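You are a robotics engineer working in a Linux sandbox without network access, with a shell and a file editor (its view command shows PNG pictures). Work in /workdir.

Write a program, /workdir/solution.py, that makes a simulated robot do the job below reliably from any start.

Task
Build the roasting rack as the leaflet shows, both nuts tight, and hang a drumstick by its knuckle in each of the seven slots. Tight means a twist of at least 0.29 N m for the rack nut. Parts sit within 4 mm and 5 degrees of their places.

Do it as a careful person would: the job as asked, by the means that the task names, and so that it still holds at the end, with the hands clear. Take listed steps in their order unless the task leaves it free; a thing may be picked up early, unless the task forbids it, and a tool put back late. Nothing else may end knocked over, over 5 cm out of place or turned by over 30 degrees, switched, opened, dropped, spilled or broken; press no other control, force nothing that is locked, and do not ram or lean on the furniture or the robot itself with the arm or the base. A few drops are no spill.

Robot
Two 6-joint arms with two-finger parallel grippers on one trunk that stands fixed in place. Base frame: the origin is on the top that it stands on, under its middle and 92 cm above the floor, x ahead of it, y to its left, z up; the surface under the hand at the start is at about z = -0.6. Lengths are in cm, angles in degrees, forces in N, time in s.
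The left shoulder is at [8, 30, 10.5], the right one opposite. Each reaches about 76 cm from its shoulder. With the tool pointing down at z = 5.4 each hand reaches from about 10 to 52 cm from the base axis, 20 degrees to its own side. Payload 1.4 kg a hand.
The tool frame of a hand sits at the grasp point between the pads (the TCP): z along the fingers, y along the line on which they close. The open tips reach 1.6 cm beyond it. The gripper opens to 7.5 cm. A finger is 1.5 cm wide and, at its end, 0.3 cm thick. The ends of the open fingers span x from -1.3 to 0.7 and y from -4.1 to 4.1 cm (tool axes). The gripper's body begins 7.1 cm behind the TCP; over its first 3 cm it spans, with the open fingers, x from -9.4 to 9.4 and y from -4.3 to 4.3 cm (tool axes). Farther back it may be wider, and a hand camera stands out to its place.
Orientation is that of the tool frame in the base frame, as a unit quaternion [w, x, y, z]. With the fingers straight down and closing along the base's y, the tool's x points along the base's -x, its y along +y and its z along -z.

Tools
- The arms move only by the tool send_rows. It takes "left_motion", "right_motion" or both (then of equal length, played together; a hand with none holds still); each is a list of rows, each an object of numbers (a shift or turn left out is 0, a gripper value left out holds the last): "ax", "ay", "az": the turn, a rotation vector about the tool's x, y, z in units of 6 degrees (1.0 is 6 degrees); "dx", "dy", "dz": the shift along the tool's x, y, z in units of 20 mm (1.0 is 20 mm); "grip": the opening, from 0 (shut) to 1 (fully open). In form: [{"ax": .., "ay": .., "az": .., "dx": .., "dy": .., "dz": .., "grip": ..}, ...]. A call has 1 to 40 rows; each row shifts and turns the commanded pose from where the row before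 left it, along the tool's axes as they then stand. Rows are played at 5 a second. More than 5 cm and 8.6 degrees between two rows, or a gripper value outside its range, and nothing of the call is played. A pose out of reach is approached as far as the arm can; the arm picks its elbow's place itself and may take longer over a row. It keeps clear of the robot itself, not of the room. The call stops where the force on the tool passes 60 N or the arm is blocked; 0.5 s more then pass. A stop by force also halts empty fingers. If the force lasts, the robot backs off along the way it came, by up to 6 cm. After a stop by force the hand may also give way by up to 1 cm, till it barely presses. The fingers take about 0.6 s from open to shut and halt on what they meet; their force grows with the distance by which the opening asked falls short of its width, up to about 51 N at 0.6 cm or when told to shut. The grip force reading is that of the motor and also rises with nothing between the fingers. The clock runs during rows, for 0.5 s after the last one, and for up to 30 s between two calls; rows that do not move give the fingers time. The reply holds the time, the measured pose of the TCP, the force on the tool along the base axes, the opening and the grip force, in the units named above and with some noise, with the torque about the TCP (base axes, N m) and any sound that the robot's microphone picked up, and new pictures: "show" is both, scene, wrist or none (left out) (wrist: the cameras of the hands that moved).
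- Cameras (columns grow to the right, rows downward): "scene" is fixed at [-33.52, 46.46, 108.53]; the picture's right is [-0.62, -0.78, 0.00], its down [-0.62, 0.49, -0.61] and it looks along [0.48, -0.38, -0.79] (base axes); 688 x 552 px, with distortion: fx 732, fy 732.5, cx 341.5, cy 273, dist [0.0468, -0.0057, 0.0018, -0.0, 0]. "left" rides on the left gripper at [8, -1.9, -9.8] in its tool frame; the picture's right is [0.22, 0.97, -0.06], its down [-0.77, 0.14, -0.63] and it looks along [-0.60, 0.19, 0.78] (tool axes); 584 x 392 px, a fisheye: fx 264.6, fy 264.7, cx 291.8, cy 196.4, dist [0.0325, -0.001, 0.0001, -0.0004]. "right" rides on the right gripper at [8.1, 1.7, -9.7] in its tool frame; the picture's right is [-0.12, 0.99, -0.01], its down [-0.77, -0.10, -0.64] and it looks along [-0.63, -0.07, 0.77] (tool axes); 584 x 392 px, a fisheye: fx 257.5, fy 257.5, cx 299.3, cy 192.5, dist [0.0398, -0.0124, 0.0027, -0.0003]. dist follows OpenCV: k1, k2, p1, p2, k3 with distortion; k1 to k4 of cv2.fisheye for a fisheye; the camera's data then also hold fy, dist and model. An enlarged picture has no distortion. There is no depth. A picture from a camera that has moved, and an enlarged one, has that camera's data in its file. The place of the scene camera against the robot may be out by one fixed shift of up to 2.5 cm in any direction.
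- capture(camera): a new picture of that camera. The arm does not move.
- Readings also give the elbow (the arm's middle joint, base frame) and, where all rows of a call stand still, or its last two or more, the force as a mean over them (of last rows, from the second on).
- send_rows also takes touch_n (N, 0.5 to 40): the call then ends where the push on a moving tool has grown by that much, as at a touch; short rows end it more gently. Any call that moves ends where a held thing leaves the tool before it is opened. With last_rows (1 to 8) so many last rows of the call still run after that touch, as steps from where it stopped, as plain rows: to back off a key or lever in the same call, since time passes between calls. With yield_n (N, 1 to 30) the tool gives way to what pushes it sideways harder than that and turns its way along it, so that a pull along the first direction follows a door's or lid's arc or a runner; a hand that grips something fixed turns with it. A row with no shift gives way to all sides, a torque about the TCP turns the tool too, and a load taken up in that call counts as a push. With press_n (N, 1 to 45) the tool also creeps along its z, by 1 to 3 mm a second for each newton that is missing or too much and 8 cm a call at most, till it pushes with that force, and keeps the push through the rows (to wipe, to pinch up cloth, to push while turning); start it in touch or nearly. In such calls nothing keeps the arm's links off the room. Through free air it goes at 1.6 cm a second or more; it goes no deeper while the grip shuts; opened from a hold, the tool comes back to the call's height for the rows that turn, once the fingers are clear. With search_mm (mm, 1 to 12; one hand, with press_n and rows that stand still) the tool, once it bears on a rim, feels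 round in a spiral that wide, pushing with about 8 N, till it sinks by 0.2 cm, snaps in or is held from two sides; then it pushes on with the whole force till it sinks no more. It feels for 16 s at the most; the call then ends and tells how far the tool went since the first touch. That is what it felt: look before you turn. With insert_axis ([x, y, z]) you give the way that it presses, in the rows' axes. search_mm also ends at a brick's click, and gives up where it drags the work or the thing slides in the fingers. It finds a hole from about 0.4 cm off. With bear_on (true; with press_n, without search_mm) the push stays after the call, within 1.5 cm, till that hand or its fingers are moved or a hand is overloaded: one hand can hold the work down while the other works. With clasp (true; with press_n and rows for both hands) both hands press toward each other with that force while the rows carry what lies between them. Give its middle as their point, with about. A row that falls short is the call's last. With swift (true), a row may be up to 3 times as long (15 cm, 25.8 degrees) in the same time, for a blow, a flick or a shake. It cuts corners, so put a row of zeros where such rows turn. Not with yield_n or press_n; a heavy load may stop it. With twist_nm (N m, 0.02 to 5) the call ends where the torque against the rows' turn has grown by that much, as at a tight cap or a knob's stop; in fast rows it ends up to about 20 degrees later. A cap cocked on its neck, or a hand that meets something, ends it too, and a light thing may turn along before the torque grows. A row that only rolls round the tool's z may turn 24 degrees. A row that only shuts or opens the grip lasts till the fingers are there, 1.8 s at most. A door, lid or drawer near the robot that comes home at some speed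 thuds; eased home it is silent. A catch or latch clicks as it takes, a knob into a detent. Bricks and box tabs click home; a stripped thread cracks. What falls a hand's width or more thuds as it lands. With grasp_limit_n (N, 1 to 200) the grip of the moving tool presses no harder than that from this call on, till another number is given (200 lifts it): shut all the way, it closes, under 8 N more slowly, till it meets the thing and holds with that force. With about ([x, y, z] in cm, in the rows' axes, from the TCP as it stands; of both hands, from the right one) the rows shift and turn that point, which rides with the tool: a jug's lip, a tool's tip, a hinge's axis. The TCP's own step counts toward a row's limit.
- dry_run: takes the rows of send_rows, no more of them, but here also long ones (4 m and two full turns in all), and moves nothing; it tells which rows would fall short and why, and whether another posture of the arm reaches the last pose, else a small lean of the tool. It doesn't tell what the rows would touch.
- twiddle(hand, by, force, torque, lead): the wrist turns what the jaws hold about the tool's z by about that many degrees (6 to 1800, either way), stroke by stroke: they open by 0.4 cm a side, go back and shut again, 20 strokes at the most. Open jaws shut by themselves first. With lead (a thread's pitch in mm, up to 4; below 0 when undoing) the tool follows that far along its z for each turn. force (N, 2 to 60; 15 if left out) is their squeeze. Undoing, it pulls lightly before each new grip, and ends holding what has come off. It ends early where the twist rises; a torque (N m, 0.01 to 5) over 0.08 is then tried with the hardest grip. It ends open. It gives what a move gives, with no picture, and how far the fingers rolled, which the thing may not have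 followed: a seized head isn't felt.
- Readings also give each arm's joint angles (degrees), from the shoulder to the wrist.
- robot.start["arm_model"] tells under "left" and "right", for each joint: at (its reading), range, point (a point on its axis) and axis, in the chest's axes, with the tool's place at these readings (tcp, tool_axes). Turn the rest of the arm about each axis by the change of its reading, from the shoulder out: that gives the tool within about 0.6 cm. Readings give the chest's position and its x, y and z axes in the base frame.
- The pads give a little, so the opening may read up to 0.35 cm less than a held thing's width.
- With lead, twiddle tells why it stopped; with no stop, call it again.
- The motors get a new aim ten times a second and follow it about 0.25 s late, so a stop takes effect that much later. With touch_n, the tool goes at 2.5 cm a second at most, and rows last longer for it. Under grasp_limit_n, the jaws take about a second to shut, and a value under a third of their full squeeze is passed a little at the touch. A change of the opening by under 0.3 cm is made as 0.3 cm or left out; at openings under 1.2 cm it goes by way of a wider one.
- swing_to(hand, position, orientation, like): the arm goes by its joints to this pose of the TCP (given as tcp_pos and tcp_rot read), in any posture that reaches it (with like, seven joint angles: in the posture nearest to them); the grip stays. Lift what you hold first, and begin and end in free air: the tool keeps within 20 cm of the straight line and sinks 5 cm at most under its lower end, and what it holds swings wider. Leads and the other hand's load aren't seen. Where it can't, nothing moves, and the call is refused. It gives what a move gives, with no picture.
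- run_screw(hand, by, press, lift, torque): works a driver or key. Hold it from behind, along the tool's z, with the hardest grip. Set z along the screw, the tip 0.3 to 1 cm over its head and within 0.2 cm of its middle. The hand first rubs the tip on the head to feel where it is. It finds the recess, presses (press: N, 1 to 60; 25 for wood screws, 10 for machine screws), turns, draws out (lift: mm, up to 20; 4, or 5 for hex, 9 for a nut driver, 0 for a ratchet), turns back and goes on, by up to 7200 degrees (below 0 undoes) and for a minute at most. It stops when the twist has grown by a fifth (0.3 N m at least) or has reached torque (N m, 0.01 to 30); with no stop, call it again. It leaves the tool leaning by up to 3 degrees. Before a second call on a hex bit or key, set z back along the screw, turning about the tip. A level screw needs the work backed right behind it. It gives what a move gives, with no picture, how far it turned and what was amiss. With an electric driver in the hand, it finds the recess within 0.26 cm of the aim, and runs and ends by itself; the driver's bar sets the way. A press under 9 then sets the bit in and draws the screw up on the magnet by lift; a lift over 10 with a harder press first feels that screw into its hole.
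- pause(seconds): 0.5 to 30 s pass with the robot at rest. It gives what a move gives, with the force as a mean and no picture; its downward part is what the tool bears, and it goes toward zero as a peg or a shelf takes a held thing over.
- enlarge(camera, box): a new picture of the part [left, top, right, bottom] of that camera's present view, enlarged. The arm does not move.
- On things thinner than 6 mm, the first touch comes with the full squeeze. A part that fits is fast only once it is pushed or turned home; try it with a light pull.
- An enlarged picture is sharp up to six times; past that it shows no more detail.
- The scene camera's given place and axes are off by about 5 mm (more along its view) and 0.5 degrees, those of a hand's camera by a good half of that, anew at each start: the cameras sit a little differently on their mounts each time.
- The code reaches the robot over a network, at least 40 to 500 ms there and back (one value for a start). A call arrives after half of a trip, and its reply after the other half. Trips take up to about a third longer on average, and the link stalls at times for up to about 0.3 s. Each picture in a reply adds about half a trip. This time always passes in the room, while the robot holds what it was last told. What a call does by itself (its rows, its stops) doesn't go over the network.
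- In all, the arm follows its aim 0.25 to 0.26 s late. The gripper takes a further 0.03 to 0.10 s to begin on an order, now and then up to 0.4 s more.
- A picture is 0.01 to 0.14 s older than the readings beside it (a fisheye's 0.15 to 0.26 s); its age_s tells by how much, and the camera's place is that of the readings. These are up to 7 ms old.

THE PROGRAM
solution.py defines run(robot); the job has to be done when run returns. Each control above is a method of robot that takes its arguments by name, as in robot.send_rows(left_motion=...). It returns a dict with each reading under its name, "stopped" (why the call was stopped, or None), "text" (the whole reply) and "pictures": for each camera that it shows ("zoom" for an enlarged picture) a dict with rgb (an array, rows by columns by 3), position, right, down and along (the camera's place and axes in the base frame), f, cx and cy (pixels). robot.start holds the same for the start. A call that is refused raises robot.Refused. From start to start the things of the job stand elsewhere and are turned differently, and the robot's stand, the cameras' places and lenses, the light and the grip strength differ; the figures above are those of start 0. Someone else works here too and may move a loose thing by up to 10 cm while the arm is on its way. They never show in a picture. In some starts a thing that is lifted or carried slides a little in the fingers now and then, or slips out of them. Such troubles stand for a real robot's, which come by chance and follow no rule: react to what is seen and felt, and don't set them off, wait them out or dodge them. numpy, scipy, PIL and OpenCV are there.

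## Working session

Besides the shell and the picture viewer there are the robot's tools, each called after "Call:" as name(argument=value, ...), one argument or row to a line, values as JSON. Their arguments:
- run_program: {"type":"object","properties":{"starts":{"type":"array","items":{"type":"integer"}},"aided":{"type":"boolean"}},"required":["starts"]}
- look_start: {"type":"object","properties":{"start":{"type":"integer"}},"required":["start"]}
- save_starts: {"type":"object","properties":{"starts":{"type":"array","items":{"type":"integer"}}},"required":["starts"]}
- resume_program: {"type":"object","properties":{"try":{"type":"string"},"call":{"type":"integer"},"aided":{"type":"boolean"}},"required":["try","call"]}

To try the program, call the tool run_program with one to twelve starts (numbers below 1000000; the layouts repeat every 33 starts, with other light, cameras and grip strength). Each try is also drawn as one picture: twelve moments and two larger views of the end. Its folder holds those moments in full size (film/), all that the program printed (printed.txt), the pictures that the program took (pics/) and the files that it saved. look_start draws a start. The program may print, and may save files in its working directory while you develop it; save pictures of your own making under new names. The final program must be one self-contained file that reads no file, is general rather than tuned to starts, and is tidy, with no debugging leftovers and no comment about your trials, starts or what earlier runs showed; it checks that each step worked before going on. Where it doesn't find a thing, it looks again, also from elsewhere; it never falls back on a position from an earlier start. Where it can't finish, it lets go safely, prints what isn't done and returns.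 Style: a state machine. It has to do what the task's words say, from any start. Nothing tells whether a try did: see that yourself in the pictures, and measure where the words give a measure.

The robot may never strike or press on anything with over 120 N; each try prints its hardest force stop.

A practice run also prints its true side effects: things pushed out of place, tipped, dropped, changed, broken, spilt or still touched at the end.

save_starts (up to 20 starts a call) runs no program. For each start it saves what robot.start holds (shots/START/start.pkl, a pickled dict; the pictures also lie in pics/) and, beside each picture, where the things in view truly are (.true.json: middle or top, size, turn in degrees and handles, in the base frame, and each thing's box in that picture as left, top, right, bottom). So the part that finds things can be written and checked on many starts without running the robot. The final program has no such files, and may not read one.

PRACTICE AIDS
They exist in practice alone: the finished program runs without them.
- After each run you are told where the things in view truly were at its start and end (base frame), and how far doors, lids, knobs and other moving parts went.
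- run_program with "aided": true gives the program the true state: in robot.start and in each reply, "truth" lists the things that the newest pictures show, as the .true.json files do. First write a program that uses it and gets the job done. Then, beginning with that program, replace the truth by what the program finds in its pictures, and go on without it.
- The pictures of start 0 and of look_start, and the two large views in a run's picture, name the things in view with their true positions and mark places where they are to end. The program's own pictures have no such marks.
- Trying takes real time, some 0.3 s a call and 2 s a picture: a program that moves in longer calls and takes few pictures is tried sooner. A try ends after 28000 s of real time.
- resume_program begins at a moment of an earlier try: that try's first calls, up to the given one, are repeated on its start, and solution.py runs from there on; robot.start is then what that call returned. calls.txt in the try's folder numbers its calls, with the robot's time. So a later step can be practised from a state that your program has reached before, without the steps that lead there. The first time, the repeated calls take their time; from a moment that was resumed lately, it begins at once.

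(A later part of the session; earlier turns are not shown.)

```bash
cd /workdir && cat src/room.py src/kin.py
```

```text
# ----------------------------------------------------------------- the room
BOARD, UNKNOWN_HEIGHT, ELBOW_ROOM, CUPBOARD_FRONT, CUPBOARD_HEIGHT = 0.8, 23, 13, 34, 49
SPACE = np.array([(-30, -95, 0), (80, 75, 60)])
TIP_ALLOWANCE = np.repeat([1.3, 0.9, 0.5], [4, 4, 6])
# Rounded boxes that cover each part: centre, half sizes, rounding.
SOLIDS = {
    "tray": [solid for side in (-1, 1) for solid in (
        ((0, side * (TRAY_HALF[1] - 0.3), TRAY_RIM / 2), (TRAY_HALF[0] - 0.3, 0, TRAY_RIM / 2 - 0.3), 0.3),
        ((side * (TRAY_HALF[0] - 0.3), 0, TRAY_RIM / 2), (0, TRAY_HALF[1] - 0.3, TRAY_RIM / 2 - 0.3), 0.3),
        ((side * SOCKET_X, 0, SOCKET_TOP / 2), (0.75, 0.75, SOCKET_TOP / 2 - 0.3), 0.3))],
    "post": [((0, 0, 7.4), (0, 0, 6.9), 0.7)],
    "rail": [((0, 0, -RAIL_THICKNESS / 2), (*RAIL_HALF - 0.15, 0), 0.15)],
    "nut": [((0, 0, 0.9), (0.35, 0.35, 0), 0.9)],
    "drumstick": [((0, 0, 0.4), (0, 0, 0), 1.1), ((0, 0, -2.5), (0, 0, 1.5), 0.7), ((0, 0, -7.2), (0, 0, 1.3), 1.95)],
}
SHOWN_IN_RACK = {"post": "standing post", "drumstick": "knuckle"}


class Part:
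    """A piece of the kit or a drumstick; its seat is its place in the rack, or None while it is loose."""

    def __init__(self, kind, T, scale):
        self.kind, self.T, self.scale = kind, T, scale
        self.seat, self.failures = None, 0
        self.balls = scale * np.array([
            (*p, r) for c, half, r in SOLIDS[kind]
            for p in c + np.transpose(combinations(*[np.linspace(-h, h, 1 + math.ceil(h)) for h in half]))])

    def at(self, *point):
        """The frame at a point of the part, given in nominal sizes."""
        return self.T @ pose(p=np.array(point) * self.scale)

    def points(self):
        return apply(self.T, self.balls[:, :3])

    def outline(self):
        return OUTLINES[self.kind if self.seat is None else SHOWN_IN_RACK.get(self.kind, self.kind)]

    def corners(self):
        return apply(self.T, self.outline()[:, :3] * self.scale)

    def solids(self):
        return [(self.at(*c), np.array(half) * self.scale, r * self.scale) for c, half, r in SOLIDS[self.kind]]


def distance(solid, points):
    T, half, rounding = solid
    d = abs((points - T[:3, 3]) @ T[:3, :3]) - half
    return norm(np.maximum(d, 0)) + np.minimum(d.max(-1), 0) - rounding


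class Room:
    """What the arms have to keep clear of, and ways between it."""

    def __init__(self, arms):
        self.arms, self.parts, self.random = arms, [], np.random.default_rng(0)
        self.tall, self.worked, self.field = 0, np.array([foot(hand) - X * x for hand in SIDE for x in (0, 30)]), None

    def all(self, kind):
        return [p for p in self.parts if p.kind == kind]

    def loose(self, kind):
        return [p for p in self.all(kind) if p.seat is None]

    def fitted(self, kind):
        return [p for p in self.all(kind) if p.seat is not None]

    def other(self, arm):
        return self.arms[arm is self.arms[0]]

    def whim(self, part, shape=None):
        """Chance terms for the merits of plans, so that a part with which things went wrong is tried in other ways."""
        return self.random.normal(0, 0.12 * min(part.failures, 4), shape)

    def chart(self, views):
        heights = ndimage.maximum_filter(relief(views, grid(*SPACE, 0.4, 0)), 9)
        self.tall = sample(np.float32(heights + 2 * (heights > 0)), (grid(*SPACE, 1.0, 0) - SPACE[0])[..., :2] / 0.4)

    def fence(self):
        """Map the distance to tall things, to the robot's mast and feet, and to the unknown beyond the parts' area."""
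        self.worked = np.vstack([self.worked] + [p.points() for p in self.parts])
        floor, sides = grid(*SPACE, 1.0, 0), spatial.ConvexHull(self.worked[:, :2]).equations
        beyond, x, y = (floor[..., :2] @ sides[:, :2].T + sides[:, 2]).max(-1), floor[..., 0], floor[..., 1]
        mast, feet = np.hypot(x + 3, y), np.hypot(x - foot("left")[0], abs(y) - foot("left")[1])
        heights = np.max([self.tall * (beyond > 1), UNKNOWN_HEIGHT * (beyond > ELBOW_ROOM), 99 * (mast < 6.3), 8 * (mast < 8),
                          15 * (feet < 6), 99 * (y > self.worked[:, 1].max() + ELBOW_ROOM - 2)], 0)
        z = np.arange(SPACE[1, 2])
        free = (z >= heights[..., None]) & ((z < CUPBOARD_HEIGHT) | (x < CUPBOARD_FRONT)[..., None])
        self.field = np.float32(ndimage.distance_transform_edt(free).swapaxes(0, 1))

    def to_surroundings(self, centres, radii):
        return ndimage.map_coordinates(self.field, np.moveaxis(centres - SPACE[0], -1, 0), order=1, mode="nearest") - radii

    def to_parts(self, centres, radii, skip):
        """The gap, up to 5 cm, between each of these balls and the parts."""
        gaps = np.full(centres.shape[:-1], 5.0)
        for solid in [s for p in self.parts if p not in skip for s in p.solids()]:
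            reach = abs(solid[0][:3, :3]) @ solid[1] + solid[2] + 5 + radii[:, None]
            near = np.nonzero((abs(centres - solid[0][:3, 3]) < reach).all(-1))
            gaps[near] = np.minimum(gaps[near], distance(solid, centres[near]) - radii[near[-1]])
        return gaps

    def overlap(self, part, T):
        return -self.to_parts(apply(T, part.balls[:, :3]), part.balls[:, 3], [part]).min()

    def room_for(self, part, T, skip):
        centres, radii = apply(T, part.balls[:, :3]), part.balls[:, 3]
        return min(self.to_parts(centres, radii, [part, *skip]).min(), self.to_surroundings(centres, radii).min())

    def gaps(self, arm, q, span=None, skip=(), alone=False):
        """For each row of joint angles the gap between each ball of the arm and all else, its own upper arm included."""
        centres, radii = arm.balls(q, span)
        gaps = np.min([self.to_parts(centres, radii, [arm.load, *skip]), self.to_surroundings(centres, radii),
                       centres[..., 2] - BOARD - radii], 0)
        upper = chain(arm.hand, q)[1]
        beside = (centres[:, :N_HAND_BALLS] - upper[:, None, :3, 3]) @ upper[:, :3, :3]
        beside[..., 2] -= np.clip(beside[..., 2], 0, UPPER)
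        gaps[:, :N_HAND_BALLS] = np.minimum(gaps[:, :N_HAND_BALLS], norm(beside) - radii[:N_HAND_BALLS] - 6)
        if not alone:
            others, sizes = self.other(arm).balls(self.other(arm).aim)
            apart = (spatial.distance.cdist(centres.reshape(-1, 3), others) - sizes).min(1).reshape(gaps.shape)
            gaps = np.minimum(gaps, apart - radii - 2)
        return gaps

    def clearance(self, arm, q, **options):
        return self.gaps(arm, q, **options).min(1)

    def comfort(self, arm, stages, span, skip):
        """From 0 (barely) to 1 (easily), or below 0: how well the arm can take each choice of pose in all its stages."""
        angles = [arm.angles(poses) for poses in stages]
        comfort = np.minimum(np.min([slack(q) for q in angles], 0) / 12, 1)
        for q in angles:
            live = comfort > 0
            if live.any():
                gaps = self.gaps(arm, q[live], span, skip, True)
                gaps[:, :len(TIP_ALLOWANCE)] += TIP_ALLOWANCE
                comfort[live] = np.minimum(comfort[live], gaps.min(1) / 1.5)
        return comfort

    def route(self, arm, goal):
        """Joint angles that lead to the goal through free air, by up to two points between."""
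        ends = np.array([arm.aim, goal])
        room, weights = self.clearance(arm, ends), np.array([0.8, 0.8, 0.7, 0.5, 0.4, 0.25])

        def free(a, b):
            q = np.linspace(a, b, 3 + int(norm((b - a) * weights)))
            needed = np.minimum(2.0, (room - 0.3 + 0.1 * norm((q[:, None] - ends) * weights)).min(1))
            return all((self.clearance(arm, q[::n]) > needed[::n]).all() for n in (5, 1))

        if free(*ends):
            return [goal]
        for spread in (12, 25, 45):
            vias = ends[0] + self.random.uniform(0, 1, (500, 1)) * (goal - ends[0]) + self.random.normal(0, spread, (500, 6))
            vias = np.clip(vias, LOW + 2, HIGH - 2)
            vias = vias[self.clearance(arm, vias) > 2.5]
            reached = [], []
            for via in vias[np.argsort(norm((vias[:, None] - ends) * weights).sum(1))[:120:2]]:
                links = [free(end, via) for end in ends]
                if all(links):
                    return [via, goal]
                if any(links):
                    reached[links.index(True)].append(via)
            for a, b in sorted(((a, b) for a in reached[0] for b in reached[1]), key=lambda p: norm(p[0] - p[1]))[:60]:
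                if free(a, b):
                    return [a, b, goal]
        raise Trouble("there is no free way")

    def viewpoints(self, arm, target, side, reach):
        """Joint angles from which the camera sees the target from about that side and distance, with their faults."""
        n = 1200
        sides = unit(unit(side) + self.random.normal(0, 0.25, (n, 3)))
        eyes = target + sides * reach * self.random.uniform(0.85, 1.4, (n, 1))
        rays = unit(np.c_[self.random.uniform(-0.3, 0.3, n), self.random.uniform(-0.75, -0.45, n), np.ones(n)])
        aimed = turn(unit(np.cross(sides, rays)), np.degrees(np.arccos(-(rays * sides).sum(1))))
        q = arm.angles(pose(turn(sides, self.random.uniform(0, 360, n)) @ aimed, eyes) @ inv(arm.calibration.camera(arm.hand)))
        q, eyes = q[slack(q) > 2], eyes[slack(q) > 2]
        if not len(q):
            return []
        faults = norm(eyes - target - unit(side) * reach) + 0.03 * norm(q - arm.aim) + 10 * bool(arm.load)
        clear = self.clearance(arm, q, alone=True) > 2.5
        return [(fault, arm, angles) for fault, angles in zip(faults[clear], q[clear])]
import collections
import contextlib
import copy
import math

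import cv2
import numpy as np
from scipy import linalg, ndimage, optimize, spatial
from scipy.spatial.transform import Rotation

# ---------------------------------------------------------------- geometry
X, Y, Z = np.eye(3)
DOWN = np.diag([-1.0, 1.0, -1.0])


def norm(v):
    return np.linalg.norm(v, axis=-1)


def unit(v):
    return np.asarray(v, float) / np.maximum(norm(v), 1e-12)[..., None]


def turn(axis, angle=1.0):
    """Rotation matrices of the rotation vectors axis * angle, in degrees."""
    w = np.radians(np.asarray(axis, float) * np.asarray(angle, float)[..., None])
    return Rotation.from_rotvec(w.reshape(-1, 3)).as_matrix().reshape(w.shape + (3,))


def turn_of(R):
    return np.degrees(Rotation.from_matrix(R[..., :3, :3]).as_rotvec())


def pose(R=np.eye(3), p=(0, 0, 0)):
    T = np.zeros(np.broadcast_shapes(R.shape[:-2], np.shape(p)[:-1]) + (4, 4))
    T[..., :3, :3], T[..., :3, 3], T[..., 3, 3] = R[..., :3, :3], p, 1
    return T


def inv(T):
    return np.linalg.inv(T)


def apply(T, points):
    return np.asarray(points, float) @ T[:3, :3].T + T[:3, 3]


def shifted(T, d):
    return pose(T, T[..., :3, 3] + d)


def wrap(angle, period=360.0):
    return (angle + period / 2) % period - period / 2


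def heading(v):
    return np.degrees(np.arctan2(v[..., 1], v[..., 0]))


def combinations(*values):
    """Every combination of the given values, as one flat array for each."""
    return [a.ravel() for a in np.meshgrid(*values, indexing="ij")]


def line(A, B, step=1.0, step_deg=5.0):
    """Poses from A, which is left out, straight to B."""
    w, d = turn_of(inv(A) @ B), B[:3, 3] - A[:3, 3]
    shares = np.linspace(0, 1, 1 + max(1, math.ceil(norm(d) / step), math.ceil(norm(w) / step_deg)))[1:]
    return pose(A[:3, :3] @ turn(w, shares), A[:3, 3] + d * shares[:, None])


# -------------------------------------------------------------- kinematics
UPPER, FORE, FORE_RISE = 26.4, math.hypot(24.5, 6.0), math.atan2(6.0, 24.5)
WRIST_DROP, WRIST_TO_TCP = 7.4, np.array([4.4, 0.0, 16.63])
JOINT_AXES = (2, 1, 1, 1, 0, 2)
SIDE = {"left": 1.0, "right": -1.0}
LOW = np.array([-145.0, -50.0, 28.0, -88.0, -88.0, -118.0])
HIGH = np.array([145.0, 115.0, 160.0, 88.0, 88.0, 118.0])


def foot(hand):
    return np.array([6.0, 30.0 * SIDE[hand], 10.5])


def chain(hand, q):
    """Frames at the six joints and the tool, for angles (azimuth, shoulder, elbow, pitch, sway, roll)."""
    angles = np.radians(np.asarray(q) - (0, 0, 90, 90, 0, 0))
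    offsets = (foot(hand), (2, 0, 0), (0, 0, UPPER), (24.5, 0, 6), (0, 0, -WRIST_DROP), (0, 0, 0))
    T, frames = np.eye(4), []
    for k, (offset, axis) in enumerate(zip(offsets, JOINT_AXES)):
        step = np.zeros(angles.shape[:-1] + (4, 4)) + pose(p=offset)
        a, b, sine = (axis + 1) % 3, (axis + 2) % 3, np.sin(angles[..., k])
        step[..., a, a] = step[..., b, b] = np.cos(angles[..., k])
        step[..., b, a], step[..., a, b] = sine, -sine
        T = T @ step
        frames.append(T)
    return frames + [T @ pose(DOWN, DOWN @ WRIST_TO_TCP)]


def forward(hand, q):
    return chain(hand, q)[-1]


def inverse(hand, T):
    """Joint angles for tool poses, whatever the limits; not a number beyond the arm's length."""
    w = T[..., :3, 3] - T[..., :3, :3] @ WRIST_TO_TCP - foot(hand)
    M = turn(Z, -heading(w)) @ T[..., :3, :3] @ DOWN
    pitch = np.arctan2(M[..., 0, 2], M[..., 2, 2])
    sway, roll = -np.arcsin(np.clip(M[..., 1, 2], -1, 1)), np.arctan2(M[..., 1, 0], M[..., 1, 1])
    r, h = norm(w[..., :2]) - 2 + WRIST_DROP * np.sin(pitch), w[..., 2] + WRIST_DROP * np.cos(pitch)
    cosine = (r * r + h * h - UPPER ** 2 - FORE ** 2) / (2 * UPPER * FORE)
    bend = np.arccos(np.where(abs(cosine) < 0.985, cosine, np.nan))
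    shoulder, elbow = np.arctan2(r, h) - np.arctan2(FORE * np.sin(bend), UPPER + FORE * cosine), bend + FORE_RISE
    return np.degrees(np.stack([np.radians(heading(w)), shoulder, elbow, pitch + math.pi - shoulder - elbow, sway, roll], -1))


def slack(q):
    """Degrees left to the nearest joint limit; below zero where the angles are out of reach."""
    return np.nan_to_num(np.minimum(q - LOW, HIGH - q).min(-1), nan=-90.0)


def read_pose(reply, hand):
    w, x, y, z = reply[hand + "_tcp_rot"]
    return pose(Rotation.from_quat([x, y, z, w]).as_matrix(), reply[hand + "_tcp_pos"])
```

```bash
cd /workdir && cat src/fit.py src/find.py; cat src/dv.py src/rec.py b.sh lg.sh off.py pc.py ed.py
```

```text
# ------------------------------------------------------------------- shapes
# Nominal sizes; all parts share one scale, which is measured. Origins: the middle of the tray's, a post's and a
# nut's bottom, of the rail's top, and of the underside of a drumstick's knuckle. In the finished rack z is up.
TRAY_HALF, TRAY_FLOOR, TRAY_RIM = np.array([14.6, 7.0]), 0.4, 2.0
SOCKET_X, SOCKET_TOP, SOCKET_FLOOR = 12.1, 3.0, 0.45
POST_WIDTH, POST_SHOULDER, POST_LENGTH = 1.17, 13.5, 15.0
RAIL_HALF, RAIL_THICKNESS, SLOT_PITCH, SLOT_HALF, SLOT_END = np.array([13.5, 3.0]), 0.3, 5.8, 0.8, 0.9
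NUT_RADIUS, NUT_HEIGHT = 1.3, 1.8
KNUCKLE_RADIUS, KNUCKLE_MIDDLE = 1.12, 0.62
DRUMSTICK_PROFILE = ((-10.4, 0), (-10.28, 0.55), (-9.8, 1.3), (-8.88, 1.8), (-7.5, 1.96), (-5.9, 1.78), (-4.1, 1.28),
                     (-2.55, 0.78), (-1.4, 0.6), (-0.7, 0.58), (0, 0.68), (0.2, 1.08), (0.6, 1.13), (1.05, 1.03),
                     (1.22, 0.7), (1.27, 0))
SLOTS = [(SLOT_PITCH * (k - 1.5), -1) for k in range(4)] + [(SLOT_PITCH * (k - 1), 1) for k in range(3)]
# How a part's colour differs from what lies beside it, where that is known.
ANY, BRIGHTER, REDDER = (0, 0, 0), (1, 0, 0), (0, 0.4, 0.25)


def edges(a, b, first, second, sharp, cue):
    """Rows of short edge pieces: both ends, the faces' normals right and left, whether it is a crease, its cue."""
    a, b, first, second = np.broadcast_arrays(a, b, first, second)
    rows = []
    for p, q, m, n in zip(a, b, first, second):
        cuts = np.linspace(p, q, 1 + math.ceil(norm(q - p) / 0.7))
        rows += [np.r_[u, v, m, n, sharp, cue] for u, v in zip(cuts, cuts[1:])]
    return np.reshape(rows, (-1, 16))


def ring(radius, sides, centre):
    return turn(Z, (np.arange(sides) + 0.5) * 360 / sides) @ X * radius + centre


def rim(corners, cue=ANY):
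    """Edges round a level face that lies to the left of the corners' way."""
    return edges(corners, np.roll(corners, -1, 0), Z, Z, 1, cue)


def lathe(profile, sides, creases=(), cue=ANY):
    """Edges of a turned body, from heights and radii that run from its bottom to its top."""
    rings = [ring(r, sides, Z * z) for z, r in profile]
    faces = [unit(np.cross(np.roll(a + b, -1, 0) - a - b, b - a)) for a, b in zip(rings, rings[1:])]
    along = [edges(a, b, n, np.roll(n, 1, 0), sides == 4, cue) for a, b, n in zip(rings, rings[1:], faces) if abs(n[0, 2]) < 0.95]
    around = [edges(rings[k], np.roll(rings[k], -1, 0), faces[k - 1], faces[k], k in creases, cue) for k in range(1, len(faces))]
    return np.vstack(along + around)


def rail_corners():
    corners = []
    for side in (-1, 1):
        notches = [(x + dx * SLOT_HALF, y) for x, s in SLOTS if s == side
                   for dx, y in ((-1, RAIL_HALF[1]), (-1, SLOT_END), (1, SLOT_END), (1, RAIL_HALF[1]))]
        corners += [(-side * x, side * y, 0) for x, y in [RAIL_HALF * (-1, 1), *notches, RAIL_HALF]]
    return np.array(corners)


DIAGONAL = math.sqrt(0.5)
STUD_PROFILE = ((POST_SHOULDER + RAIL_THICKNESS, 0.3), (POST_LENGTH - 0.15, 0.3), (POST_LENGTH, 0.2), (POST_LENGTH, 0))
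BAR = lathe([(z, r * POST_WIDTH * DIAGONAL) for z, r in ((0, 0), (0, 1), (POST_SHOULDER, 1), (POST_SHOULDER, 0))], 4, (1, 2))
SOCKET = np.vstack([rim(ring(width * DIAGONAL, 4, Z * SOCKET_TOP)[::way], BRIGHTER) for width, way in ((2.1, 1), (1.3, -1))])
OUTLINES = {
    "tray": np.vstack([SOCKET + np.r_[[x, 0, 0] * 2, np.zeros(10)] for x in (-SOCKET_X, SOCKET_X)]),
    "post": np.vstack([np.repeat(BAR, np.where(BAR[:, 2] == BAR[:, 5], 4, 1), 0), lathe(STUD_PROFILE, 12, (2,))]),
    "rail": np.vstack([rim(rail_corners())] + [rim(ring(0.43, 10, X * x)[::-1]) for x in (-SOCKET_X, SOCKET_X)]),
    "nut": lathe(((0.48, 0), (0.48, 1.27), (NUT_HEIGHT - 0.2, 1.27), (NUT_HEIGHT, 1.16), (NUT_HEIGHT, 0)), 20, (3,)),
    "drumstick": np.vstack([lathe(DRUMSTICK_PROFILE[:9], 24, cue=REDDER), lathe(DRUMSTICK_PROFILE[8:], 16)]),
}
OUTLINES["knuckle"] = np.repeat(lathe(DRUMSTICK_PROFILE[10:], 16), 2, 0)
OUTLINES["stud"] = np.repeat(lathe(STUD_PROFILE, 12, (2,)), 2, 0)
OUTLINES["standing post"] = OUTLINES["post"][OUTLINES["post"][:, 2] > SOCKET_TOP]
OUTLINES["frame"] = np.vstack([OUTLINES["tray"]] + [OUTLINES["standing post"] + np.r_[[x, 0, SOCKET_FLOOR] * 2, np.zeros(10)]
                                                    for x in (-SOCKET_X, SOCKET_X)])


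def facing_edges(outline, scale, eye):
    """The pieces of an outline that show from a point: their ends, in the part's frame like the point, and their cues."""
    ends = outline[:, :6].reshape(-1, 2, 3) * scale
    sight = eye - ends.mean(1)
    first, second = (sight * outline[:, 6:9]).sum(1) > 0, (sight * outline[:, 9:12]).sum(1) > 0
    keep = (first != second) | (first & (outline[:, 12] > 0))
    keep &= norm(np.cross(unit(sight), unit(ends[:, 1] - ends[:, 0]))) > 0.3
    return np.where(second[:, None, None], ends, ends[:, ::-1])[keep], outline[keep, 13:]


def visible_edges(outline, T, scale, view):
    ends, cues = facing_edges(outline, scale, apply(inv(T), view.eye))
    shown = view.shows(apply(T, ends)).all(1)
    return ends[shown], cues[shown]


def edge_strength(slopes, along, cue):
    """From 0 to 1: how clearly these colour slopes make an edge that runs in the given direction."""
    u, v = along[..., :1], along[..., 1:]
    across, lengthwise = slopes[..., :3] * v - slopes[..., 3:] * u, slopes[..., :3] * u + slopes[..., 3:] * v
    contrast = np.maximum(np.where(cue.any(-1), (across * cue).sum(-1) - abs((lengthwise * cue).sum(-1)),
                                   norm(across) - 1.5 * norm(lengthwise)), 0)
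    return contrast / (contrast + 0.06)


class Fit:
    """A part's pose, found by laying its outline on the edges in some views.

    The spread says how far it may lie from the guess: three shifts and three turns in the given frame.
    The support is the share of the outline that lies on an edge."""

    def __init__(self, outline, views, guess, scale, frame, spread, scale_spread=0.0):
        self.outline, self.views, self.guess, self.frame = outline, views, guess, frame
        self.first_scale, self.spread = scale, np.maximum(np.r_[spread, scale_spread], 1e-5)
        self.T, self.scale, self.support, self.merit, self.pieces = guess, scale, 0.0, -1.0, 0
        for start in self.candidates():
            self.refine(start)

    def placed(self, x):
        return self.frame @ pose(turn(x[..., 3:6]), x[..., :3]) @ inv(self.frame) @ self.guess

    def candidates(self):
        """The guess, and the best few of many poses around it."""
        x = np.random.default_rng(0).uniform(-2, 2, (1500, 7)) * self.spread * (1, 1, 1, 1, 1, 1, 0)
        poses, score = self.placed(x), np.zeros(len(x))
        levers = norm(np.cross(apply(inv(self.frame) @ self.guess, self.outline[:, :3])[:, None], np.eye(3))).mean(0)
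        reach = self.spread[:6] * np.r_[1, 1, 1, np.radians(levers)]
        coarse = float(np.clip(np.sort(reach)[-3:].mean() / 3, 0.04, 0.25))
        for view in self.views:
            ends, cue = visible_edges(self.outline, self.guess, self.scale, view)
            if len(ends):
                every = 1 + len(ends) // 80
                uv = view.project(np.einsum("mij,nkj->mnki", poses[:, :3, :3], ends[::every]) + poses[:, None, None, :3, 3])
                slopes = view.slopes(uv.mean(2), coarse * np.median(view.magnification(apply(self.guess, ends))))
                score += edge_strength(slopes, unit(uv[:, :, 1] - uv[:, :, 0]), cue[::every]).sum(1) * every
        chosen = [np.zeros(7)]
        for k in np.argsort(-score)[:60]:
            if len(chosen) < 5 and min(norm((x[k] - c)[:6] / self.spread[:6] * reach) for c in chosen) > 2 * coarse:
                chosen.append(x[k])
        return chosen

    def matches(self, view, x, reach):
        """For each visible piece: how far off the nearest edge is, how clear it is, and how the piece moves with x."""
        T, scale = self.placed(x), self.first_scale * (1 + x[6])
        ends, cue = visible_edges(self.outline, T, scale, view)
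        middle, uv = ends.mean(1), view.project(apply(T, ends))
        size, along = view.magnification(apply(T, middle)), unit(uv[:, 1] - uv[:, 0])
        if not len(ends):
            return np.zeros(0), np.zeros(0), np.zeros(0), np.zeros((0, 9))
        across, grain = along[:, ::-1] * (1, -1), 0.02 + 0.7 / size
        offsets = np.linspace(-1, 1, 21) * (reach + 2 * grain)[:, None]
        spots = uv[:, :1] + (uv[:, 1:] - uv[:, :1]) * np.linspace(0.15, 0.85, 4)[:, None]
        spots = spots[:, None] + (offsets * size[:, None])[..., None, None] * across[:, None, None]
        strength = edge_strength(view.slopes(spots, np.median(size) * (reach / 10 + 0.01)).mean(2), along[:, None], cue[:, None])
        peaks = strength[:, 1:-1] * (strength[:, 1:-1] >= np.maximum(strength[:, :-2], strength[:, 2:]))
        n, k = np.arange(len(ends)), 1 + (peaks * np.exp(-np.linspace(-0.9, 0.9, 19) ** 2)).argmax(1)
        before, top, after = strength[n, k - 1], strength[n, k], strength[n, k + 1]
        between = np.clip(0.5 * (before - after) / np.minimum(before + after - 2 * top, -1e-9), -0.5, 0.5)
        nudges = np.diag([1e-3] * 3 + [1e-2] * 3 + [1e-4])
        moved = [view.project(apply(P, middle * (1 + d[6]))) for P, d in zip(self.placed(x + nudges), nudges)]
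        J = ((moved - view.project(apply(T, middle))) * across).sum(-1).T / np.diag(nudges) / size[:, None]
        return offsets[n, k] + between * (offsets[:, 1] - offsets[:, 0]), peaks[n, k - 1], grain, np.c_[J, across]

    def refine(self, start):
        """Draw the outline onto the edges, each view being allowed a small shift; keep the result if it is the best."""
        apart = any(norm(v.eye - self.views[0].eye) > 0.1 for v in self.views)
        spread = np.r_[self.spread, np.repeat([v.doubt if apart else 1e-4 for v in self.views], 2)]
        x = np.r_[start, np.zeros(2 * len(self.views))]
        for reach in (0.35, 0.25, 0.15, 0.08, 0.04, 0.02):
            H, g, agreement = np.diag(spread ** -2.0), -x / spread ** 2, []
            for k, view in enumerate(self.views):
                own = np.r_[:7, 7 + 2 * k, 8 + 2 * k]
                off, clarity, grain, J = self.matches(view, x[:7], reach + norm(x[own[7:]]))
                off = off - J[:, 7:] @ x[own[7:]]
                agreement.append(clarity / (1 + (off / (1.5 * grain + reach / 2)) ** 2) ** 2)
                weighted = J.T * agreement[-1] / (1.5 * grain) ** 2
                H[np.ix_(own, own)] += weighted @ J
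                g[own] += weighted @ off
            x += np.linalg.solve(H, g)
        agreement = np.concatenate(agreement)
        merit = (agreement.sum() - 0.1 * ((x / spread) ** 2).sum()) / (len(agreement) + 5)
        if merit > self.merit and len(agreement):
            self.T, self.scale, self.merit = self.placed(x[:7]), self.first_scale * (1 + x[6]), merit
            self.support, self.pieces = float((agreement > 0.2).mean()), len(agreement)


def refit(outline, views, guess, scale, frame, spread):
    """A fit near the guess or, where that is clearly better, farther from it."""
    near = Fit(outline, views, guess, scale, frame, spread)
    if near.support > 0.85:
        return near
    far = Fit(outline, views, guess, scale, frame, np.multiply(spread, 4))
    far = Fit(outline, views, far.T, scale, frame, spread)
    return far if far.support > near.support + 0.1 else near


# ---------------------------------------------------------------- searching
CELL, COUNTER = 0.2, ((2, -75), (62, 55))
# The ways in which a part may rest, and how far it may be from them.
RESTS = {
    "rail": [(pose(p=Z * z), (0.2, 0.2, 0.4, 1, 1, 1)) for z in (2.2, 0.8)],
    "post": [(pose(p=Z * 0.5), (0.2, 0.2, 0.3, 0.1, 0.1, 23)), (pose(turn(Y, 90), (-7, 0, 1.1)), (0.4, 0.4, 0.5, 3, 3, 2))],
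    "nut": [(pose(p=Z * 0.5), (0.2, 0.2, 0.3, 0, 0, 0)), (pose(turn(Y, 90), (-0.9, 0, 1.7)), (0.2, 0.2, 0.3, 0, 0, 8))],
    "drumstick": [(pose(turn(Y, 95), (4.5, 0, 1.9)), (0.3, 0.3, 0.4, 3, 3, 3))],
}


def trust(view, points):
    """How much a view counts at these points: the more, the nearer and the steeper it sees them."""
    shown = cv2.erode(view.shows(points).astype(np.uint8), np.ones((5, 5)))
    return np.float32(shown * view.eye[2] ** 4 / norm(points - view.eye) ** 6)


def peaks(score, count, apart):
    """Rows and columns of the highest summits that lie so many cm apart."""
    r, c = np.nonzero((score == ndimage.maximum_filter(score, int(2 * apart / CELL))) & (score > 0.1))
    return np.c_[r, c][np.argsort(-score[r, c])[:count]]


def level_matches(views, outline, rest, scale, count):
    """Poses in which an outline, as seen from above, lies best on the edges that the views agree on."""
    ends, cues = facing_edges(outline, scale, apply(inv(rest), 300 * Z))
    ends, cues = apply(rest, ends[::1 + len(ends) // 70]), cues[::1 + len(ends) // 70]
    points, slopes, weights = grid(*COUNTER, CELL, np.median(ends[..., 2])), 0, 1e-6
    for view in views:
        image, weight = blur(sample(view.colours(), view.project(points)), 0.8), trust(view, points)[..., None]
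        slopes += weight * np.dstack([cv2.Sobel(image, cv2.CV_32F, *d, scale=0.3) for d in ((1, 0), (0, 1))])
        weights += weight
    slopes, strengths, pad, (rows, cols) = slopes / weights, {}, int(16 / CELL), points.shape[:2]
    best, best_yaw = np.zeros((2, rows, cols), np.float32)
    for yaw in np.arange(0, 360, 20 / norm(ends[..., :2]).max()):
        turned, score = ends @ turn(Z, yaw).T, np.zeros_like(best)
        ways = np.round(heading(turned[:, 0] - turned[:, 1]) / 15) % 24
        for (c, r, _), way, cue in zip(np.round(turned.mean(1) / CELL).astype(int) + pad, ways, cues):
            if (way, *cue) not in strengths:
                strengths[(way, *cue)] = np.pad(edge_strength(slopes, turn(Z, 15 * way)[:2, 0], cue), pad).astype(np.float32)
            score += strengths[(way, *cue)][r:r + rows, c:c + cols]
        best_yaw[score > best] = yaw
        best = np.maximum(best, score)
    return [pose(turn(Z, best_yaw[r, c]), points[r, c] * (1, 1, 0)) @ rest for r, c in peaks(best / len(ends), count, 2.2)]


def upright_matches(views, rest, count):
    """Poses at which the views agree on the two sides of a thin upright bar."""
    floor, scores = grid(*COUNTER, CELL, 0), []
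    for z in (4, 7, 10, 12.5):
        points, score, weights = floor + Z * z, 0, 0.3
        for view in views:
            shown = view.shows(points)
            p = points[shown]
            sight = unit(p - view.eye)
            along = unit(view.project(p + Z) - view.project(p))
            sides = [edge_strength(view.slopes(view.project(p + d * unit(np.cross(sight, Z))), 2), along, np.zeros(3)) for d in (-0.7, 0.7)]
            weight, both = np.zeros((2, *shown.shape))
            weight[shown], both[shown] = np.minimum(3 * norm(sight[:, :2]), 1) * (25 / norm(p - view.eye)) ** 2, np.minimum(*sides)
            score, weights = score + weight * both, weights + weight
        scores.append(score / weights)
    return [shifted(rest, floor[r, c]) for r, c in peaks(np.prod(scores, 0) ** (1 / len(scores)), count, 2.2)]


def best_views(views, points, count=5):
    """The views that show these points whole and largest."""
    return sorted(views, key=lambda v: -v.shows(points).mean() ** 2 * v.f / norm(points.mean(0) - v.eye))[:count]


def confirm(views, kind, guess, scale, spread, scale_spread=0.0):
    points = apply(guess, OUTLINES[kind][:, :3] * scale)
    return Fit(OUTLINES[kind], best_views(views, points), guess, scale, pose(p=points.mean(0)), spread, scale_spread)


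def find_tray(views):
    """Fits of the tray to pairs of sockets; their distance gives the scale of all parts."""
    sockets = [T[:3, 3] for T in level_matches(views, SOCKET, pose(), 1.0, 6)]
    return [confirm(views, "tray", pose(turn(Z, heading(a - b)), (a + b) / 2), norm(a - b) / (2 * SOCKET_X), (0.1, 0.1, 0, 0, 0, 0.5), 0.01)
            for a in sockets for b in sockets if a[1] < b[1] and abs(norm(a - b) / (2 * SOCKET_X) - 1) < 0.14]


def find(views, kind, scale, count, fallen=False):
    """Fits of a kind of part at the places where it seems to be; one that may have fallen can rest in more ways."""
    fits = []
    for rest, spread in RESTS[kind] if fallen else RESTS[kind][:1]:
        if kind == "post" and rest[2, 2] > 0.5:
            guesses = upright_matches(views, rest, count)
        else:
            guesses = level_matches(views, OUTLINES[kind], rest, scale, count)
        fits += [confirm(views, kind, guess, scale, spread) for guess in guesses]
    return fits


def relief(views, floor):
    """Heights of the tall things on a raster: at each cell the level at which the views' patterns agree best."""
    levels, greys, scores = np.arange(29.0), [blur(v.tones().mean(-1), 1.2) for v in views], []
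    for z in levels:
        points, total, squares, count = floor + Z * z, 0, 0, 0
        for view, grey in zip(views, greys):
            seen = np.float32((trust(view, points) > 0) & (norm(points - view.eye) < 3.2 * (view.eye[2] - z)))
            image = sample(grey, view.project(points))
            detail = image - blur(image, 2)
            detail *= seen / np.sqrt(blur(detail ** 2, 2.5) + 0.02 ** 2)
            total, squares, count = total + detail, squares + detail ** 2, count + seen
        scores.append(blur((total ** 2 - squares) / (count * (count - 1) + 4), 2))
    heights = levels[np.argmax(scores, 0)] * (np.max(scores, 0) > 0.35)
    patches = ndimage.label(heights > 6)[0]
    return heights * (patches > 0) * (np.bincount(patches.ravel())[patches] > 25)

import os as _os, traceback as _tb, sys as _sys, glob as _glob, json as _json
_out=open('out.txt','w'); _rob=None; _t0=_tm.time()
def P(*a): print('[%d]'%(len(_rob.log)-1),*['%.2f'%x if isinstance(x,float) else x for x in a],file=_out,flush=True)
_nfit=[0]; CAP=7000
def show(s,guess):
    _nfit[0]+=1; D=inv(s.frame)@s.T@inv(guess)@s.frame; views=s.views
    P('  fit%d'%_nfit[0],[n for n,o in OUTLINES.items() if o is s.outline][0],s.T[:3,3],'d',D[:3,3],turn_of(D),'sup',s.support,float(s.merit),s.pieces,''.join('L' if v.doubt<.1 else '-' for v in views))
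    ims=[]
    for v in views[-3:]:
        im=v.rgb[...,::-1].copy()
        for e in visible_edges(s.outline,s.T,s.scale,v)[0]:
            cv2.polylines(im,[np.clip(v.project(apply(s.T,np.array([e[0]*.75+e[1]*.25,e[0]*.25+e[1]*.75])))*16,-1e6,1e6).astype(np.int32).reshape(-1,1,2)],False,(0,255,0),1,cv2.LINE_AA,4)
        ims.append(cv2.resize(im,(584,584)))
    if ims: cv2.imwrite('fit%03d.jpg'%_nfit[0],np.hstack(ims))
_refit=refit
def refit(o,v,guess,*a):
    f=_refit(o,v,guess,*a); show(f,guess); return f
def dump(o):
    if isinstance(o,Rec): return 'robot'
    if isinstance(o,type) and globals().get(o.__name__) is o: return 'class '+o.__name__
    if isinstance(o,Exception): return 'trouble'
    if o is _rob.Refused: return 'class Trouble'
def checkpoint(name,J):
    V=J.__dict__.pop('views',None)
    if V: _pk.dump((J.calibration.__dict__,[v.__getstate__() for v in V],[]),open('cal.pkl','wb'))
    if name in('choose','rise','recover'): return
    P('time',_rob.log[-1][2].get('clock'),int(_tm.time()-_t0))
    p=_pk.Pickler(open('ck_%d.pkl'%(len(_rob.log)-1+OFFSET),'wb')); p.persistent_id=dump; p.dump(J); _rob.save()
    if name==STOP or _tm.time()-_t0>CAP or len(J.troubles)>9: print('CUT'); raise KeyboardInterrupt
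def restore(f):
    u=_pk.Unpickler(open(f,'rb')); u.persistent_load=lambda i:_rob if i=='robot' else Trouble() if i=='trouble' else globals()[i[6:]]; return u.load()
View.__getstate__=lambda s:dict(s.__dict__,cache={})
def run(robot):
    global _rob
    _rob=robot=Rec(robot)
    try:
        if RESUME:
            J=restore('/workdir/runs/%s/ck_%d.pkl'%(RESUME,OFFSET)); st=J.state; Job.rise=lambda s:(HOOK(s) or st)
        else: J=Job(robot)
        J.run()
    except KeyboardInterrupt: pass
    except Exception: P(_tb.format_exc()); print('EXC')
    finally: robot.save()
def HOOK(J): pass

import pickle as _pk, time as _tm
np.set_printoptions(precision=2, suppress=True, linewidth=200)
class Rec:
    def __init__(s, robot):
        s.r = robot; s.start = robot.start; s.Refused = robot.Refused; s.log = [('start', {}, s.strip(robot.start))]
    def strip(s, r):
        o = dict(r); o['pictures'] = {c: {k: v for k, v in p.items() if k != 'rgb'} for c, p in (r.get('pictures') or {}).items()}
        return o
    def __getattr__(s, n):
        def f(**k):
            t = _tm.time(); r = getattr(s.r, n)(**k); o = s.strip(r); o['wall'] = _tm.time() - t
            s.log.append((n, k, o))
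            for w in ('thud', 'crack', 'click', 'heard', 'sound'):
                if w in r['text']: i = r['text'].index(w); P('SOUND', r['text'][max(i - 40, 0):i + 60].replace('\n', ' | ')); break
            return r
        return f
    def save(s):
        _pk.dump(s.log, open('log.pkl', 'wb'))
#!/bin/bash
# b.sh [resume_run call [stop_state [hookfile]]]
cd /workdir; (for f in kin cam fit find arm room plan job rec dv $4; do cat src/$f.py; done; echo "RESUME,OFFSET,STOP='$1',${2:-0},'$3'") > solution.py; python -c "import ast;ast.parse(open('/workdir/solution.py').read())"; python -m pyflakes solution.py 2>/dev/null | head
#!/bin/bash
# lg.sh run from to [pattern to drop]
awk -v a=$2 -v b=$3 '{n=substr($1,2)+0; if(n>=a&&n<=b)print}' /workdir/runs/$1/out.txt | grep -v -E "${4:-cand|STATE choose| time }" | sed -e 's/  */ /g' -e 's/\[ /[/g' -e 's/ \]/]/g' -e 's/ sag .*//' | cut -c1-170
# offline replay helper: R=Run('022_start0',ck); R.view(call) ; code namespace g
import os,pickle,glob,numpy as np,cv2
from PIL import Image
from mont import mont
import __main__
np.set_printoptions(precision=2,suppress=True,linewidth=200)
g=__main__.__dict__
exec(''.join(open('/workdir/src/%s.py'%x).read() for x in 'kin cam fit find arm room plan job'.split()),g)
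g['P']=lambda *a:print(*['%.2f'%x if isinstance(x,float) else x for x in a])
class Run:
    def __init__(s,name,ck=None,offset=0):
        s.d=d='/workdir/runs/'+name; s.L=L=pickle.load(open(d+'/log.pkl','rb'))
        fs=sorted(glob.glob(d+'/pics/*_zoom.png'),key=lambda f:int(os.path.basename(f).split('_')[0]))
        s.calls=[i for i,(n,k,r) in enumerate(L) if i and 'zoom' in r['pictures']]
        s.files=dict(zip(s.calls,fs[:len(s.calls)] if not offset else fs[len(fs)-len(s.calls):]))
        s.cks=sorted(int(f.split('_')[-1][:-4]) for f in glob.glob(d+'/ck_*.pkl'))
        if ck is not None: s.load(ck)
    def load(s,ck):
        ck=max([c for c in s.cks if c<=ck] or [s.cks[0]])
        u=pickle.Unpickler(open(s.d+'/ck_%d.pkl'%ck,'rb')); u.persistent_load=lambda i:None if i=='robot' else g['Trouble']() if i=='trouble' else g[i[6:]]
        s.J=u.load(); return s.J
    def view(s,c,play=None):
        n,k,r=s.L[c]; p=dict(r['pictures']['zoom'],rgb=np.array(Image.open(s.files[c]).convert('RGB'))); h=k['camera']
        op=[x[2][h+'_opening'] for x in s.L[:c] if h+'_opening' in x[2]][-1]
        C=s.J.calibration; v=C.view(p,h,op)
        if play is None and s.L[c-1][0]=='enlarge' and s.L[c-1][1]['camera']==h:
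            w=s.view(c-1); C.place(v,w.play); v.doubt=w.doubt
        else: C.locate(v)
        return v
def over(v,outline,T,s,im=None,c=(0,255,0)):
    im=v.rgb.copy() if im is None else im
    for e in g['visible_edges'](g['OUTLINES'][outline] if isinstance(outline,str) else outline,T,s,v)[0]:
        cv2.polylines(im,[np.clip(v.project(g['apply'](T,np.array([e[0]*.75+e[1]*.25,e[0]*.25+e[1]*.75])))*16,-1e6,1e6).astype(np.int32).reshape(-1,1,2)],False,c,1,cv2.LINE_AA,4)
    return im
# pc.py run cols scale call... : montage of the pictures of these calls
import sys,pickle,glob,os
from mont import mont
d='runs/'+sys.argv[1]; L=pickle.load(open(d+'/log.pkl','rb'))
fs=sorted(glob.glob(d+'/pics/*_zoom.png'),key=lambda f:int(os.path.basename(f).split('_')[0]))
calls=[i for i,(n,k,r) in enumerate(L) if i and 'zoom' in r['pictures']]
fs=fs[len(fs)-len(calls):] if len(fs)>len(calls) else fs
m=dict(zip(calls,fs))
mont([m[min(calls,key=lambda c:abs(c-int(a)))] for a in sys.argv[4:]],cols=int(sys.argv[2]),scale=float(sys.argv[3]))
def sub(f,a,b):
    f='/workdir/src/'+f+'.py'; s=open(f).read(); assert s.count(a)==1,(f,s.count(a),a); open(f,'w').write(s.replace(a,b))
def between(f,a,b,new):
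    """replace from the start of a up to the start of b"""
    f='/workdir/src/'+f+'.py'; s=open(f).read(); assert s.count(a)==1,(f,s.count(a),a); i=s.index(a); j=s.index(b,i+1) if b else len(s); open(f,'w').write(s[:i]+new+s[j:])
```

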